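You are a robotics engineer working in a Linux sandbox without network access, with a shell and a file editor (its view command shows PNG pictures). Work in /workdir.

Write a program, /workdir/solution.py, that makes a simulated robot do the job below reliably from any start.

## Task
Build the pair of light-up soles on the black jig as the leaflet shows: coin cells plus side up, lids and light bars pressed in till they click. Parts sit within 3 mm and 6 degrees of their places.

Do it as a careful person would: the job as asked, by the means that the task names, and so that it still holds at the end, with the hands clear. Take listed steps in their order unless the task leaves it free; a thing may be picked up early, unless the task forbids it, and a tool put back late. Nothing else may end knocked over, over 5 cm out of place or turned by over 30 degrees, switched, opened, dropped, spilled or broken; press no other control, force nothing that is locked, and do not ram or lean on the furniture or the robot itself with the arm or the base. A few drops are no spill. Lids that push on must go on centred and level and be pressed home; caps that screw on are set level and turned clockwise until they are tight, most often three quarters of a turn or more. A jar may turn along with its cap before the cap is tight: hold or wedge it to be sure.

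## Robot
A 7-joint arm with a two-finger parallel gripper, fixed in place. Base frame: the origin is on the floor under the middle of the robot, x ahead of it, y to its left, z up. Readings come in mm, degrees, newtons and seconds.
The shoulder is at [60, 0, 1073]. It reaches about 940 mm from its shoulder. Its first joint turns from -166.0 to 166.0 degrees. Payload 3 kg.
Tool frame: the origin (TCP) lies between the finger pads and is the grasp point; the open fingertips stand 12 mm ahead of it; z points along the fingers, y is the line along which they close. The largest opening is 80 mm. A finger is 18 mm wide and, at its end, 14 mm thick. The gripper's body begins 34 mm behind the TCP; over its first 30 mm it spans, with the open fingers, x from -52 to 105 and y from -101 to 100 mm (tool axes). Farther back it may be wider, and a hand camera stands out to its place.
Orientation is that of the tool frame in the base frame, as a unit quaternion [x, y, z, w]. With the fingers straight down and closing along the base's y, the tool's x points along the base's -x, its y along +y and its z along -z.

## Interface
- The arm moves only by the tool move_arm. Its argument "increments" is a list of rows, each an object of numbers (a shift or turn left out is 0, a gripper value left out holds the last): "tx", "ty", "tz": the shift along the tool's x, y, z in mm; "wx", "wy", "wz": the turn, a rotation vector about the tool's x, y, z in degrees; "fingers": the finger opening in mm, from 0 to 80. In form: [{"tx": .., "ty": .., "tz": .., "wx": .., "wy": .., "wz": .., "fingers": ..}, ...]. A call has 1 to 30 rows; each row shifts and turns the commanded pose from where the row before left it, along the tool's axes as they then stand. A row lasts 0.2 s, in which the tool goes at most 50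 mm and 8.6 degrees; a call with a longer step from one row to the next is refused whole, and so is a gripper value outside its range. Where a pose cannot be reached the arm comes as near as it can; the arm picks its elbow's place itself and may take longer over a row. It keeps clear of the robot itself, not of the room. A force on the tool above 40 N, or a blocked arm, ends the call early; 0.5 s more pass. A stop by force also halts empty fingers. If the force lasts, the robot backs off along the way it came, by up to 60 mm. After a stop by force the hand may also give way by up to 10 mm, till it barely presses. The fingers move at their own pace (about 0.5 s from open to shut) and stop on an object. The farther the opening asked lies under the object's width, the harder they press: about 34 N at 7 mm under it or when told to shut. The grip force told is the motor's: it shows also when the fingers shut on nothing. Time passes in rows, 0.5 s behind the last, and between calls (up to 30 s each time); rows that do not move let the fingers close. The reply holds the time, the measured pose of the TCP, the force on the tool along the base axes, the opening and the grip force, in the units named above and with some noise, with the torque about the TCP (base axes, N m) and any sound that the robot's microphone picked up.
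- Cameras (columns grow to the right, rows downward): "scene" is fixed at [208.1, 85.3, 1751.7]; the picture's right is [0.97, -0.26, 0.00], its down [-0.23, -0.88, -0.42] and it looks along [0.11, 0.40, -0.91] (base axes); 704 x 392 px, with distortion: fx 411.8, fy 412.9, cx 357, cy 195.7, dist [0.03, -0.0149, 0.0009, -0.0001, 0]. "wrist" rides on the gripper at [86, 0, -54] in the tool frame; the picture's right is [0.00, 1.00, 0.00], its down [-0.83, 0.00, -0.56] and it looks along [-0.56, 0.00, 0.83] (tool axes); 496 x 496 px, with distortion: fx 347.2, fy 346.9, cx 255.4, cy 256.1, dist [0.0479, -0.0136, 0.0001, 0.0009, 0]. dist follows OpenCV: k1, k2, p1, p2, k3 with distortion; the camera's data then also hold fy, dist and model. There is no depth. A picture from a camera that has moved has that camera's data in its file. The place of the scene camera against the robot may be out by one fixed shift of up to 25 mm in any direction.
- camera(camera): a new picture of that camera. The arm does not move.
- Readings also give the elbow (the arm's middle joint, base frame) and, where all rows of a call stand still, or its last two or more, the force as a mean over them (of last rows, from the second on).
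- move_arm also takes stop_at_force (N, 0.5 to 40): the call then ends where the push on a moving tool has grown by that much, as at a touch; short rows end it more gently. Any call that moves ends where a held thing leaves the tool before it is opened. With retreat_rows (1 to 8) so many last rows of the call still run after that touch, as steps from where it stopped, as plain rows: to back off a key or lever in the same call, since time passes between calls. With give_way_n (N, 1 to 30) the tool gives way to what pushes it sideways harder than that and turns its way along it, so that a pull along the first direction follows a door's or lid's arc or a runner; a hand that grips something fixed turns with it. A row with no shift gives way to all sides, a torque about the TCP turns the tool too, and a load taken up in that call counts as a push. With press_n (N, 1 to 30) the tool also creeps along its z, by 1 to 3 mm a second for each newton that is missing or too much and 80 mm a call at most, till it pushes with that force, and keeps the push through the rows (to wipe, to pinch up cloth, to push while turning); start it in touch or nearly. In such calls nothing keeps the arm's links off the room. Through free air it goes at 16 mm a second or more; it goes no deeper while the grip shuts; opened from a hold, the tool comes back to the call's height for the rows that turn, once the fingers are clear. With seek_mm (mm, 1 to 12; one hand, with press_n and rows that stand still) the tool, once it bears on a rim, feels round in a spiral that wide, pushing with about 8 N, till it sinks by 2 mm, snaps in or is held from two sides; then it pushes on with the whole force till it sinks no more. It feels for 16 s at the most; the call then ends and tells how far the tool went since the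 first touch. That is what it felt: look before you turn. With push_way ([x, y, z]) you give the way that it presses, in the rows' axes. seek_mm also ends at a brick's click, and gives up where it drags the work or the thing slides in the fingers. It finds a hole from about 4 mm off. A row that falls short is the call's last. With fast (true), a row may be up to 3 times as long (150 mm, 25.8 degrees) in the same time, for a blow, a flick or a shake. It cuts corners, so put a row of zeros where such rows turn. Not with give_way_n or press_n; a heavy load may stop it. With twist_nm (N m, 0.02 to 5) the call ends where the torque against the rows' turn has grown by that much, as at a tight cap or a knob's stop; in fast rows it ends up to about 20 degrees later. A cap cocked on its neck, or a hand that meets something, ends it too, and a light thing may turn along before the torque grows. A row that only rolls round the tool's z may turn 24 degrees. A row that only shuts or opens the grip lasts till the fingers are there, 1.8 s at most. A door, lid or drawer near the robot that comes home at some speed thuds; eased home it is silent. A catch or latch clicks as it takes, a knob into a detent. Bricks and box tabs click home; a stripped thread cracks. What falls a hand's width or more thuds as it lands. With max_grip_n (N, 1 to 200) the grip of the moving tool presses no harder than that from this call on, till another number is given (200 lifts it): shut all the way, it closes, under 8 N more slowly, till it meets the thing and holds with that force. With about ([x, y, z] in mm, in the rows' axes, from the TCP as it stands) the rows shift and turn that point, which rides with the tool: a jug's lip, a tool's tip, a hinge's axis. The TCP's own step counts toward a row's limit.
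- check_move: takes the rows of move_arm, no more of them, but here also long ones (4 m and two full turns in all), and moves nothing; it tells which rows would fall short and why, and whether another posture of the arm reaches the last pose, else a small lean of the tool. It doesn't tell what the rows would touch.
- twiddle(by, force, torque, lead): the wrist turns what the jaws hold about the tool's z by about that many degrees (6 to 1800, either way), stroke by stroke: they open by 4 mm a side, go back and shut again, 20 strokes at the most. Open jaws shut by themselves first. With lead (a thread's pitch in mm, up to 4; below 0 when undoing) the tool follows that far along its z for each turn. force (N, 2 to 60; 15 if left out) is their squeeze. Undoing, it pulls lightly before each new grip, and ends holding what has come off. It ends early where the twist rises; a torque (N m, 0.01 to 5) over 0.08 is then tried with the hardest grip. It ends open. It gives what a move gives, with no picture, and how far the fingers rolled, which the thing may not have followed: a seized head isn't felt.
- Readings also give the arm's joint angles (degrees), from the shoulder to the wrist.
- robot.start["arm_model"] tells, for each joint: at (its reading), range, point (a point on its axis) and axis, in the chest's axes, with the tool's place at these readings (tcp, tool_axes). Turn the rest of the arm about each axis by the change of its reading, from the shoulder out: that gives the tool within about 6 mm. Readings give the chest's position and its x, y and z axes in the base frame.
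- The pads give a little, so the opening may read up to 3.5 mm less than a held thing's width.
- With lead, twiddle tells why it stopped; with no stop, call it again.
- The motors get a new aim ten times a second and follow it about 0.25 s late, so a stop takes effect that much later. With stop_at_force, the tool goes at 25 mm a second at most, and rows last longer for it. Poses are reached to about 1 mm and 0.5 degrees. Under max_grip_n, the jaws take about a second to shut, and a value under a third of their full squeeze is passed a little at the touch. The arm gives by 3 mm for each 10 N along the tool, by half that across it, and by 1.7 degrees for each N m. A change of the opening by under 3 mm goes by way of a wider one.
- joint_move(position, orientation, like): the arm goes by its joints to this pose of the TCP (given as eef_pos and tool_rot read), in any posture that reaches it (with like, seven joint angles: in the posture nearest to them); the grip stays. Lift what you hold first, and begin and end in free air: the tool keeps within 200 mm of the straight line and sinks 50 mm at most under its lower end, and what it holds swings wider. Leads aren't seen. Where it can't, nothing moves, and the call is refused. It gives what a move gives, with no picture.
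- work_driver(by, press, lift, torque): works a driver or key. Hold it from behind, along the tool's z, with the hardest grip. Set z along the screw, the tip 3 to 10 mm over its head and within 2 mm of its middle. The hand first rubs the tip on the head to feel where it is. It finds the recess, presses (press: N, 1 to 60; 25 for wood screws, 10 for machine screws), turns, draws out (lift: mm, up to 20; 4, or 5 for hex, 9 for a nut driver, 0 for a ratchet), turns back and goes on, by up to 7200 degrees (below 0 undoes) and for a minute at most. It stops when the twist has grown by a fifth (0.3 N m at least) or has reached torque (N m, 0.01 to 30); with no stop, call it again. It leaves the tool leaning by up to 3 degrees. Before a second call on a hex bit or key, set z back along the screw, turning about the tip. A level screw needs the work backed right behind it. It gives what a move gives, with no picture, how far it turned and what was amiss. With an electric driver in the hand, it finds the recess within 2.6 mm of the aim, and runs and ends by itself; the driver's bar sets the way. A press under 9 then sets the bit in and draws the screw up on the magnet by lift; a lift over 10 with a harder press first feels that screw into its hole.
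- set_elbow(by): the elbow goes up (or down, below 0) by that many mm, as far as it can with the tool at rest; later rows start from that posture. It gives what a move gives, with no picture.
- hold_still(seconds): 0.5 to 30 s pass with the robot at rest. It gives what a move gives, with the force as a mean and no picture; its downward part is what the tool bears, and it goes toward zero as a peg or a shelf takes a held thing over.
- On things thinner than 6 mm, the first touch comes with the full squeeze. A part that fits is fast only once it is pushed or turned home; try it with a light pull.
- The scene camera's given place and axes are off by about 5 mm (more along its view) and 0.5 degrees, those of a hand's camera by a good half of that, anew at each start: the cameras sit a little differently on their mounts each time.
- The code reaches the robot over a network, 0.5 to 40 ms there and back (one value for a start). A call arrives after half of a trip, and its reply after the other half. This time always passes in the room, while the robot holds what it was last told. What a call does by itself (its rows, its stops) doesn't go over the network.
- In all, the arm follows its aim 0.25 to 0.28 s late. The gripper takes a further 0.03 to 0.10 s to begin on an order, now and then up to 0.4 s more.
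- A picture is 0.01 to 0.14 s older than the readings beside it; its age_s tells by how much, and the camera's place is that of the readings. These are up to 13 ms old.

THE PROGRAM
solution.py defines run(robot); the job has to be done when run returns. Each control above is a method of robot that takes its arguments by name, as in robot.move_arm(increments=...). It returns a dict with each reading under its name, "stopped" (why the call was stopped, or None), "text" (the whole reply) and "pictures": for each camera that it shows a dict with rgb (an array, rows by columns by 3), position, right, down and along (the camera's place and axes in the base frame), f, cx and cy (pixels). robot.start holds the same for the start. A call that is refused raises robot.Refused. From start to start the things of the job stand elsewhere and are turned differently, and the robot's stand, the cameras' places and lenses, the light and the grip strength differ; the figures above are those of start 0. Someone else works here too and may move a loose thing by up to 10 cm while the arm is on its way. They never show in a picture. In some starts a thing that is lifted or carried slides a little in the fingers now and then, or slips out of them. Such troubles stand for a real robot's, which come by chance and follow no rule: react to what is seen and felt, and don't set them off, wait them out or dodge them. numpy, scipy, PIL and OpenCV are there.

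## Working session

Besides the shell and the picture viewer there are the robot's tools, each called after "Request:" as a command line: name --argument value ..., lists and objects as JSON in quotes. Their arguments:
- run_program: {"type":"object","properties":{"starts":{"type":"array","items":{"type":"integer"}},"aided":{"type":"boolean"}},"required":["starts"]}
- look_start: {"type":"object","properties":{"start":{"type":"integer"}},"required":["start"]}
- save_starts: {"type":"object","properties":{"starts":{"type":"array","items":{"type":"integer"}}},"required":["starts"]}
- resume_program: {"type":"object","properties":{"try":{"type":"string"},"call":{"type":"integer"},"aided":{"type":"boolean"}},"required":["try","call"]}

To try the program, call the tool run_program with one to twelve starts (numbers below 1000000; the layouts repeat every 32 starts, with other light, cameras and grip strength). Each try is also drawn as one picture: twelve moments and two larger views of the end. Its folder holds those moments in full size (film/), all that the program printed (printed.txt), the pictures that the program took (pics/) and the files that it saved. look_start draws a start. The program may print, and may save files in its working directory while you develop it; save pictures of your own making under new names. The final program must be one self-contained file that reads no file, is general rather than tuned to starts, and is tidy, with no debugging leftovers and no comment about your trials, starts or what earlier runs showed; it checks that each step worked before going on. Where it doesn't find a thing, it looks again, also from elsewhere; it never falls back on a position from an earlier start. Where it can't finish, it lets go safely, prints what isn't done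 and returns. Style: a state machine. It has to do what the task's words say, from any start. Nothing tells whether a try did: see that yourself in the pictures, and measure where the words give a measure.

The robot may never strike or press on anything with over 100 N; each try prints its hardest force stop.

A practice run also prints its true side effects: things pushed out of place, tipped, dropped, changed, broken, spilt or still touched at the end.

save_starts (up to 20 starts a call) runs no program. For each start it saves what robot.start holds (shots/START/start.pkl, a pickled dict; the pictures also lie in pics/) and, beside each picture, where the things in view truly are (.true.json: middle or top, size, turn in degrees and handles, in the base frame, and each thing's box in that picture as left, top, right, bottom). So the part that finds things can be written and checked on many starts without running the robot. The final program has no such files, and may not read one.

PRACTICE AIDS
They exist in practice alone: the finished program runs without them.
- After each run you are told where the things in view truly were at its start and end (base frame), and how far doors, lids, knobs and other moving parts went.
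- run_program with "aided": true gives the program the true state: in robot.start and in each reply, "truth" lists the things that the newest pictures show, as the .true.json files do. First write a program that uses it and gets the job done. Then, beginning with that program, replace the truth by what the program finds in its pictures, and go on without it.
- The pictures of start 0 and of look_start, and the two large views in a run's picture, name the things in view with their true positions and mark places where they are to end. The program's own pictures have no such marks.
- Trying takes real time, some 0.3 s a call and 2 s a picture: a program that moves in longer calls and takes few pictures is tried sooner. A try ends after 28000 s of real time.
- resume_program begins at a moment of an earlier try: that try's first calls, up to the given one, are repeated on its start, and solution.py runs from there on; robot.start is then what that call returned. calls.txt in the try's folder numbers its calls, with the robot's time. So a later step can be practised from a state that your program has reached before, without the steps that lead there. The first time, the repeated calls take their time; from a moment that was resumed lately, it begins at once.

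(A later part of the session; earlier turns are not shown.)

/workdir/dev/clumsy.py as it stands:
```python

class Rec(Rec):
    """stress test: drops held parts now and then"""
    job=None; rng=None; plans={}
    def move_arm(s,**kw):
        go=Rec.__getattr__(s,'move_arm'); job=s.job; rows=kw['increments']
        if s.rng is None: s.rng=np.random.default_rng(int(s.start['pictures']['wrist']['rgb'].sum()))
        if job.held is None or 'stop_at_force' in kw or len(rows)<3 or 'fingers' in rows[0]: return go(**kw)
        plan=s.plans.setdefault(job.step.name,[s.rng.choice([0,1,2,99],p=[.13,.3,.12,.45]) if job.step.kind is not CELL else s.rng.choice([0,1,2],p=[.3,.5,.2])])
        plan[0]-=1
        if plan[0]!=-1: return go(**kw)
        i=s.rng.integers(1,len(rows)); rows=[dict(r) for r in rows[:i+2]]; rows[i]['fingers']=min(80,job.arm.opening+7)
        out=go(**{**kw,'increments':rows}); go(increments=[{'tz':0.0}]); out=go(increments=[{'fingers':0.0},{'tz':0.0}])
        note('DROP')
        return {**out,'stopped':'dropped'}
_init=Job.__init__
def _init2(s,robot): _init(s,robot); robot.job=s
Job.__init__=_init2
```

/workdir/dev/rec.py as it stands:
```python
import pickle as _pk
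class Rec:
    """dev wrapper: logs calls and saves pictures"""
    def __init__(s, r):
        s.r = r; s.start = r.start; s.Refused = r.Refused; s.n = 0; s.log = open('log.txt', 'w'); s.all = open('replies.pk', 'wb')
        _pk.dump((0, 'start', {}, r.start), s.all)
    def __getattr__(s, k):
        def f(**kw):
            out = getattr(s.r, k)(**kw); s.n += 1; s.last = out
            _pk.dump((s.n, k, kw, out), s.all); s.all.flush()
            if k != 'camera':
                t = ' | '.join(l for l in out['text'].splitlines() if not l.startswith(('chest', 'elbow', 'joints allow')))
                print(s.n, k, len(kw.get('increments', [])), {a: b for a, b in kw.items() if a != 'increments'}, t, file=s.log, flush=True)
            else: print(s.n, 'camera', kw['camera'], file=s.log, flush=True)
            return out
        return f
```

Request:
run_program --starts '[140,146,147,148,149,150,151]' --aided true

```text
start 140: the program ran to its end; ended at 902 s after 639 calls; force stops 0; side effects: none; picture: runs/031_start140/film.png
truly, at the start (base frame, mm): left trainer sole middle [444.0, 416.0, 751.0], turned -42.0 degrees; battery case middle [264.0, 276.0, 748.0], turned -178.0 degrees; coin cell middle [335.0, 502.0, 759.0], turned -72.0 degrees; forefoot pad middle [508.0, 659.0, 746.0], turned -56.0 degrees; right trainer sole middle [728.0, 208.0, 751.0], turned -45.0 degrees; battery case middle [482.0, 83.0, 748.0], turned -6.0 degrees; coin cell middle [781.0, 115.0, 759.0], turned -62.0 degrees; forefoot pad middle [612.0, -64.0, 746.0], turned -135.0 degrees; light bar middle [309.0, 367.0, 746.0], turned 149.0 degrees; battery lid middle [364.0, 302.0, 744.0], turned 126.0 degrees; light bar middle [859.0, 253.0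, 746.0], turned -91.0 degrees; light bar middle [606.0, 106.0, 746.0], turned 111.0 degrees; battery lid middle [577.0, 39.0, 744.0], turned -73.0 degrees; parts board middle [335.0, 502.0, 748.0], turned -72.0 degrees; small top block middle [149.0, 426.0, 757.0], turned -42.0 degrees; medium heel part middle [311.0, 587.0, 770.0], turned -42.0 degrees
truly, at the end (base frame, mm): left trainer sole middle [520.0, 317.0, 761.0], turned -45.0 degrees; forefoot pad middle [508.0, 659.0, 746.0], turned -56.0 degrees; right trainer sole middle [592.0, 243.0, 761.0], turned -45.0 degrees; forefoot pad middle [612.0, -64.0, 746.0], turned -135.0 degrees; light bar middle [503.0, 324.0, 771.0], turned -45.0 degrees; light bar middle [522.0, 292.0, 784.0], turned 139.0 degrees; battery lid middle [478.0, 275.0, 775.0], turned 135.0 degrees; light bar middle [599.0, 227.0, 771.0], turned 136.0 degrees; light bar middle [526.0, 300.0, 771.0], turned 135.0 degrees; battery lid middle [551.0, 202.0, 775.0], turned -45.0 degrees; medium heel part middle [311.0, 587.0, 770.0], turned -42.0 degrees; large heel part middle [254.0, 643.0, 772.0], turned -44.0 degrees; parts board middle [335.0, 502.0, 748.0], turned -72.0 degrees; shoe last leaflet middle [264.0, 929.0, 873.0], turned -45.0 degrees; small heel part middle [173.0, 562.0, 768.0], turned -47.0 degrees; large top block middle [219.0, 496.0, 759.0], turned -43.0 degrees
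right sole: it slipped from the fingers
coin cell in the left sole: it slipped from the fingers
coin cell in the right sole: it slipped from the fingers
red light bar in the left sole: it slipped from the fingers
red light bar in the right sole: it slipped from the fingers
blue light bar in the left sole: it slipped from the fingers
blue light bar in the right sole: it slipped from the fingers
Stopped: no blue light bar is to be found. Not done: blue light bar in the right sole, forefoot pad in the left sole, forefoot pad in the right sole.

start 146: the program ran to its end; ended at 1074 s after 753 calls; force stops 0; side effects: none; picture: runs/031_start146/film.png
truly, at the start (base frame, mm): left trainer sole middle [457.0, 510.0, 751.0], turned -44.0 degrees; battery case middle [436.0, 171.0, 748.0], turned -117.0 degrees; coin cell middle [415.0, 612.0, 759.0], turned -81.0 degrees; forefoot pad middle [473.0, 212.0, 746.0], turned -135.0 degrees; right trainer sole middle [705.0, 244.0, 751.0], turned 121.0 degrees; battery case middle [345.0, 275.0, 748.0], turned -86.0 degrees; coin cell middle [835.0, 237.0, 759.0], turned -34.0 degrees; forefoot pad middle [572.0, 171.0, 746.0], turned 114.0 degrees; light bar middle [403.0, 256.0, 746.0], turned -20.0 degrees; light bar middle [365.0, 705.0, 746.0], turned 162.0 degrees; battery lid middle [318.0, 429.0, 744.0], turned 139.0 degrees; light bar middle [682.0, 54.0, 746.0], turned -61.0 degrees; light bar middle [497.0, 137.0, 746.0], turned -115.0 degrees; battery lid middle [615.0, -7.0, 744.0], turned 103.0 degrees
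truly, at the end (base frame, mm): left trainer sole middle [520.0, 387.0, 761.0], turned -45.0 degrees; forefoot pad middle [552.0, 418.0, 772.0], turned -140.0 degrees; right trainer sole middle [593.0, 314.0, 761.0], turned -45.0 degrees; forefoot pad middle [624.0, 347.0, 772.0], turned 134.0 degrees; light bar middle [503.0, 394.0, 771.0], turned -45.0 degrees; light bar middle [577.0, 321.0, 771.0], turned -44.0 degrees; battery lid middle [479.0, 346.0, 775.0], turned 135.0 degrees; light bar middle [600.0, 298.0, 771.0], turned -45.0 degrees; light bar middle [527.0, 371.0, 771.0], turned -45.0 degrees; battery lid middle [552.0, 273.0, 775.0], turned 135.0 degrees; light-up sole leaflet middle [783.0, 537.0, 873.0], turned -44.0 degrees; parts board middle [835.0, 237.0, 748.0], turned -34.0 degrees; parts board middle [415.0, 612.0, 748.0], turned -81.0 degrees; medium heel part middle [311.0, 657.0, 770.0], turned -42.0 degrees; large top block middle [219.0, 566.0, 759.0], turned -43.0 degrees
left sole: it slipped from the fingers
coin cell in the left sole: it slipped from the fingers
coin cell in the right sole: it slipped from the fingers
battery lid in the right sole: it slipped from the fingers
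red light bar in the left sole: it slipped from the fingers
red light bar in the right sole: it slipped from the fingers
blue light bar in the left sole: it slipped from the fingers
blue light bar in the left sole: the fingers did not get it
blue light bar in the right sole: it lies beside its place
forefoot pad in the right sole: it slipped from the fingers
Both soles are built.

start 147: the program ran to its end; ended at 1344 s after 456 calls; force stops 0; side effects: none; picture: runs/031_start147/film.png
truly, at the start (base frame, mm): left trainer sole middle [333.0, 592.0, 751.0], turned -41.0 degrees; battery case middle [332.0, 272.0, 748.0], turned -71.0 degrees; coin cell middle [249.0, 665.0, 759.0], turned -38.0 degrees; forefoot pad middle [178.0, 612.0, 746.0], turned 54.0 degrees; right trainer sole middle [594.0, 361.0, 751.0], turned 130.0 degrees; battery case middle [267.0, 420.0, 748.0], turned -9.0 degrees; coin cell middle [647.0, 256.0, 759.0], turned -35.0 degrees; forefoot pad middle [772.0, 484.0, 746.0], turned 15.0 degrees; light bar middle [298.0, 336.0, 746.0], turned 10.0 degrees; light bar middle [203.0, 568.0, 746.0], turned -29.0 degrees; battery lid middle [386.0, 210.0, 744.0], turned -82.0 degrees; light bar middle [556.0, 220.0, 746.0], turned -95.0 degrees; light bar middle [479.0, 215.0, 746.0], turned -79.0 degrees; battery lid middle [527.0, 116.0, 744.0], turned 120.0 degrees; parts board middle [249.0, 665.0, 748.0], turned -38.0 degrees; large top block middle [113.0, 673.0, 759.0], turned -43.0 degrees
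truly, at the end (base frame, mm): left trainer sole middle [413.0, 493.0, 761.0], turned -45.0 degrees; right trainer sole middle [486.0, 420.0, 761.0], turned -45.0 degrees; battery case middle [372.0, 452.0, 767.0], turned -44.0 degrees; coin cell middle [647.0, 256.0, 759.0], turned -35.0 degrees; forefoot pad middle [772.0, 484.0, 746.0], turned 15.0 degrees; battery lid middle [386.0, 210.0, 744.0], turned -82.0 degrees; light bar middle [556.0, 220.0, 746.0], turned -95.0 degrees; light bar middle [479.0, 215.0, 746.0], turned -79.0 degrees; battery lid middle [527.0, 116.0, 744.0], turned 120.0 degrees; medium heel part middle [205.0, 763.0, 770.0], turned -42.0 degrees; large heel part middle [148.0, 820.0, 772.0], turned -44.0 degrees; parts board middle [249.0, 665.0, 748.0], turned -38.0 degrees; large top block middle [113.0, 673.0, 759.0], turned -43.0 degrees; small heel part middle [67.0, 739.0, 768.0], turned -47.0 degrees; light-up sole leaflet middle [550.0, 708.0, 873.0], turned -48.0 degrees; small top block middle [43.0, 603.0, 757.0], turned -42.0 degrees
left sole: it is not where it was
right sole: it slipped from the fingers
battery case in the left sole: it slipped from the fingers
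battery case in the right sole: it slipped from the fingers
Stopped: no battery case is to be found. Not done: battery case in the right sole, coin cell in the left sole, coin cell in the right sole, battery lid in the left sole, battery lid in the right sole, red light bar in the left sole, red light bar in the right sole, blue light bar in the left sole, blue light bar in the right sole, forefoot pad in the left sole, forefoot pad in the right sole.

start 148: the program ran to its end; ended at 836 s after 595 calls; force stops 0; side effects: none; picture: runs/031_start148/film.png
truly, at the start (base frame, mm): left trainer sole middle [173.0, 610.0, 751.0], turned -139.0 degrees; battery case middle [173.0, 366.0, 748.0], turned 103.0 degrees; coin cell middle [199.0, 716.0, 759.0], turned -34.0 degrees; forefoot pad middle [87.0, 577.0, 746.0], turned -46.0 degrees; right trainer sole middle [536.0, 353.0, 751.0], turned -45.0 degrees; battery case middle [89.0, 432.0, 748.0], turned 144.0 degrees; coin cell middle [676.0, 359.0, 759.0], turned -72.0 degrees; forefoot pad middle [344.0, 236.0, 746.0], turned 1.0 degrees; light bar middle [253.0, 698.0, 746.0], turned 139.0 degrees; light bar middle [75.0, 512.0, 746.0], turned 93.0 degrees; battery lid middle [271.0, 323.0, 744.0], turned 42.0 degrees; light bar middle [416.0, 185.0, 746.0], turned -70.0 degrees; light bar middle [280.0, 254.0, 746.0], turned -43.0 degrees; battery lid middle [422.0, 103.0, 744.0], turned -180.0 degrees; large top block middle [42.0, 673.0, 759.0], turned -43.0 degrees
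truly, at the end (base frame, mm): left trainer sole middle [343.0, 494.0, 761.0], turned -45.0 degrees; battery case middle [302.0, 452.0, 767.0], turned -45.0 degrees; forefoot pad middle [448.0, 453.0, 772.0], turned -123.0 degrees; right trainer sole middle [416.0, 420.0, 761.0], turned -46.0 degrees; battery case middle [374.0, 379.0, 767.0], turned 134.0 degrees; forefoot pad middle [377.0, 525.0, 772.0], turned -25.0 degrees; light bar middle [327.0, 501.0, 771.0], turned 136.0 degrees; light bar middle [399.0, 427.0, 771.0], turned -46.0 degrees; battery lid middle [302.0, 452.0, 775.0], turned -45.0 degrees; light bar middle [422.0, 404.0, 771.0], turned -46.0 degrees; light bar middle [350.0, 477.0, 771.0], turned 135.0 degrees; battery lid middle [374.0, 379.0, 775.0], turned 134.0 degrees; light-up sole leaflet middle [570.0, 624.0, 873.0], turned -46.0 degrees; parts board middle [676.0, 359.0, 748.0], turned -72.0 degrees; medium heel part middle [134.0, 763.0, 770.0], turned -42.0 degrees
left sole: it slipped from the fingers
right sole: it slipped from the fingers
battery case in the left sole: it slipped from the fingers
coin cell in the right sole: it slipped from the fingers
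battery lid in the right sole: it slipped from the fingers
blue light bar in the left sole: it slipped from the fingers
blue light bar in the right sole: it slipped from the fingers
forefoot pad in the left sole: it slipped from the fingers
Both soles are built.

start 149: the program ran to its end; ended at 1142 s after 761 calls; force stops 0; side effects: none; picture: runs/031_start149/film.png
truly, at the start (base frame, mm): left trainer sole middle [198.0, 659.0, 751.0], turned -44.0 degrees; battery case middle [92.0, 552.0, 748.0], turned 33.0 degrees; coin cell middle [158.0, 816.0, 759.0], turned -51.0 degrees; forefoot pad middle [4.0, 552.0, 746.0], turned -124.0 degrees; right trainer sole middle [454.0, 418.0, 751.0], turned -49.0 degrees; battery case middle [360.0, 215.0, 748.0], turned -107.0 degrees; coin cell middle [608.0, 425.0, 759.0], turned -47.0 degrees; forefoot pad middle [450.0, 289.0, 746.0], turned -123.0 degrees; light bar middle [120.0, 453.0, 746.0], turned 89.0 degrees; light bar middle [98.0, 729.0, 746.0], turned 26.0 degrees; battery lid middle [206.0, 405.0, 744.0], turned 34.0 degrees; light bar middle [138.0, 392.0, 746.0], turned 3.0 degrees; light bar middle [307.0, 297.0, 746.0], turned -144.0 degrees; battery lid middle [239.0, 352.0, 744.0], turned 95.0 degrees; parts board middle [608.0, 425.0, 748.0], turned -47.0 degrees; light-up sole leaflet middle [490.0, 730.0, 873.0], turned -41.0 degrees
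truly, at the end (base frame, mm): left trainer sole middle [273.0, 564.0, 761.0], turned -44.0 degrees; battery case middle [232.0, 522.0, 767.0], turned 135.0 degrees; forefoot pad middle [305.0, 595.0, 772.0], turned 158.0 degrees; right trainer sole middle [345.0, 492.0, 761.0], turned -46.0 degrees; forefoot pad middle [376.0, 525.0, 772.0], turned 148.0 degrees; light bar middle [256.0, 570.0, 771.0], turned -44.0 degrees; light bar middle [328.0, 500.0, 771.0], turned -46.0 degrees; battery lid middle [232.0, 522.0, 775.0], turned -45.0 degrees; light bar middle [351.0, 476.0, 771.0], turned -46.0 degrees; light bar middle [280.0, 547.0, 771.0], turned 136.0 degrees; battery lid middle [303.0, 452.0, 775.0], turned 134.0 degrees; light-up sole leaflet middle [490.0, 730.0, 873.0], turned -41.0 degrees; parts board middle [158.0, 816.0, 748.0], turned -51.0 degrees; parts board middle [609.0, 425.0, 748.0], turned -47.0 degrees; medium heel part middle [63.0, 834.0, 770.0], turned -42.0 degrees; large top block middle [-29.0, 743.0, 759.0], turned -43.0 degrees
left sole: it slipped from the fingers
battery case in the left sole: it slipped from the fingers
battery case in the right sole: it slipped from the fingers
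coin cell in the right sole: it slipped from the fingers
coin cell in the right sole: the fingers did not get it
battery lid in the right sole: it slipped from the fingers
red light bar in the left sole: it slipped from the fingers
blue light bar in the left sole: it slipped from the fingers
blue light bar in the left sole: the fingers did not get it
forefoot pad in the left sole: it slipped from the fingers
forefoot pad in the right sole: it slipped from the fingers
forefoot pad in the right sole: it slipped from the fingers
Both soles are built.

start 150: the program ran to its end; ended at 1333 s after 886 calls; force stops 0; side effects: none; picture: runs/031_start150/film.png
truly, at the start (base frame, mm): left trainer sole middle [206.0, 527.0, 751.0], turned -39.0 degrees; battery case middle [265.0, 401.0, 748.0], turned -1.0 degrees; coin cell middle [345.0, 680.0, 759.0], turned -17.0 degrees; forefoot pad middle [315.0, 782.0, 746.0], turned 122.0 degrees; right trainer sole middle [589.0, 409.0, 751.0], turned 139.0 degrees; battery case middle [480.0, 306.0, 748.0], turned 58.0 degrees; coin cell middle [695.0, 371.0, 759.0], turned -30.0 degrees; forefoot pad middle [599.0, 305.0, 746.0], turned 35.0 degrees; light bar middle [206.0, 420.0, 746.0], turned 118.0 degrees; light bar middle [311.0, 291.0, 746.0], turned 24.0 degrees; battery lid middle [224.0, 706.0, 744.0], turned 92.0 degrees; light bar middle [540.0, 278.0, 746.0], turned -101.0 degrees; light bar middle [345.0, 333.0, 746.0], turned 144.0 degrees; battery lid middle [505.0, 192.0, 744.0], turned 107.0 degrees; parts board middle [695.0, 371.0, 748.0], turned -30.0 degrees
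truly, at the end (base frame, mm): left trainer sole middle [378.0, 529.0, 761.0], turned -45.0 degrees; battery case middle [337.0, 488.0, 767.0], turned 135.0 degrees; forefoot pad middle [411.0, 560.0, 772.0], turned 83.0 degrees; right trainer sole middle [451.0, 456.0, 761.0], turned -45.0 degrees; battery case middle [409.0, 415.0, 767.0], turned 135.0 degrees; forefoot pad middle [482.0, 489.0, 772.0], turned 17.0 degrees; light bar middle [362.0, 536.0, 771.0], turned 135.0 degrees; light bar middle [434.0, 463.0, 771.0], turned -45.0 degrees; battery lid middle [337.0, 488.0, 775.0], turned -44.0 degrees; light bar middle [458.0, 440.0, 771.0], turned -46.0 degrees; light bar middle [385.0, 513.0, 771.0], turned 135.0 degrees; battery lid middle [409.0, 415.0, 775.0], turned 135.0 degrees; parts board middle [345.0, 680.0, 748.0], turned -17.0 degrees; light-up sole leaflet middle [645.0, 663.0, 873.0], turned -46.0 degrees; parts board middle [695.0, 371.0, 748.0], turned -30.0 degrees; medium heel part middle [170.0, 799.0, 770.0], turned -42.0 degrees
right sole: it is not where it was
right sole: it slipped from the fingers
battery case in the left sole: it slipped from the fingers
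coin cell in the right sole: it slipped from the fingers
coin cell in the right sole: the fingers did not get it
battery lid in the left sole: it slipped from the fingers
battery lid in the right sole: it slipped from the fingers
red light bar in the right sole: it slipped from the fingers
red light bar in the right sole: it does not go home
red light bar in the right sole: it slipped from the fingers
red light bar in the right sole: it slipped from the fingers
red light bar in the right sole: the fingers cannot get at the red light bar
red light bar in the right sole: it slipped from the fingers
forefoot pad in the left sole: it slipped from the fingers
forefoot pad in the right sole: it slipped from the fingers
Both soles are built.

start 151: the program ran to its end; ended at 1152 s after 770 calls; force stops 0; side effects: none; picture: runs/031_start151/film.png
truly, at the start (base frame, mm): left trainer sole middle [232.0, 773.0, 751.0], turned -42.0 degrees; battery case middle [182.0, 576.0, 748.0], turned -148.0 degrees; coin cell middle [160.0, 848.0, 759.0], turned -66.0 degrees; forefoot pad middle [72.0, 805.0, 746.0], turned 4.0 degrees; right trainer sole middle [469.0, 489.0, 751.0], turned -43.0 degrees; battery case middle [471.0, 370.0, 748.0], turned 81.0 degrees; coin cell middle [635.0, 552.0, 759.0], turned -43.0 degrees; forefoot pad middle [398.0, 293.0, 746.0], turned -136.0 degrees; light bar middle [64.0, 653.0, 746.0], turned 155.0 degrees; light bar middle [85.0, 611.0, 746.0], turned 114.0 degrees; battery lid middle [123.0, 543.0, 744.0], turned 40.0 degrees; light bar middle [251.0, 454.0, 746.0], turned -176.0 degrees; light bar middle [306.0, 403.0, 746.0], turned 158.0 degrees; battery lid middle [218.0, 526.0, 744.0],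 turned -105.0 degrees
truly, at the end (base frame, mm): left trainer sole middle [306.0, 671.0, 761.0], turned -45.0 degrees; battery case middle [264.0, 630.0, 767.0], turned 135.0 degrees; forefoot pad middle [339.0, 703.0, 772.0], turned -81.0 degrees; right trainer sole middle [381.0, 597.0, 761.0], turned -45.0 degrees; battery case middle [339.0, 556.0, 767.0], turned 135.0 degrees; forefoot pad middle [412.0, 630.0, 772.0], turned -152.0 degrees; light bar middle [388.0, 580.0, 771.0], turned 135.0 degrees; light bar middle [313.0, 655.0, 771.0], turned 135.0 degrees; battery lid middle [339.0, 556.0, 775.0], turned -45.0 degrees; light bar middle [289.0, 678.0, 771.0], turned 135.0 degrees; light bar middle [364.0, 604.0, 771.0], turned 135.0 degrees; battery lid middle [264.0, 630.0, 775.0], turned -45.0 degrees; light-up sole leaflet middle [540.0, 822.0, 873.0], turned -42.0 degrees; parts board middle [160.0, 848.0, 748.0], turned -66.0 degrees; parts board middle [620.0, 573.0, 748.0], turned -50.0 degrees; medium heel part middle [99.0, 940.0, 770.0], turned -42.0 degrees
left sole: it slipped from the fingers
right sole: it slipped from the fingers
coin cell in the left sole: it slipped from the fingers
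coin cell in the left sole: the fingers did not get it
coin cell in the left sole: the fingers did not get it
coin cell in the right sole: it slipped from the fingers
coin cell in the right sole: the fingers did not get it
battery lid in the left sole: it slipped from the fingers
red light bar in the left sole: it slipped from the fingers
red light bar in the left sole: the fingers did not get it
red light bar in the right sole: it slipped from the fingers
forefoot pad in the left sole: it slipped from the fingers
Both soles are built.
```

```bash
cd /workdir && wc -l src/*.py && cat build.sh stress.sh final.sh && ls runs | tail -20
```

```text
   108 src/a_geom.py
    95 src/b_shapes.py
   130 src/b_zkit.py
   215 src/c_view.py
    93 src/d_jig.py
   160 src/d_parts.py
   203 src/e_arm.py
   221 src/f_bench.py
   207 src/g_grasp.py
   585 src/h_job.py
  2017 total
#!/bin/sh
# dev build: with the recorder and notes
cd /workdir && cat src/*.py dev/rec.py dev/debug.py > solution.py && python -m py_compile solution.py
cd /workdir && cat src/*.py dev/rec.py dev/debug.py dev/clumsy.py > solution.py && python -m py_compile solution.py
#!/bin/sh
# final build: no recorder, no notes
cd /workdir && cat src/*.py | grep -v '^ *note(' > solution.py && python -m py_compile solution.py
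029_start134
029_start135
029_start136
029_start137
029_start140
029_start141
030_start134
030_start140
030_start142
030_start143
030_start144
030_start145
030_start146
031_start140
031_start146
031_start147
031_start148
031_start149
031_start150
031_start151
```

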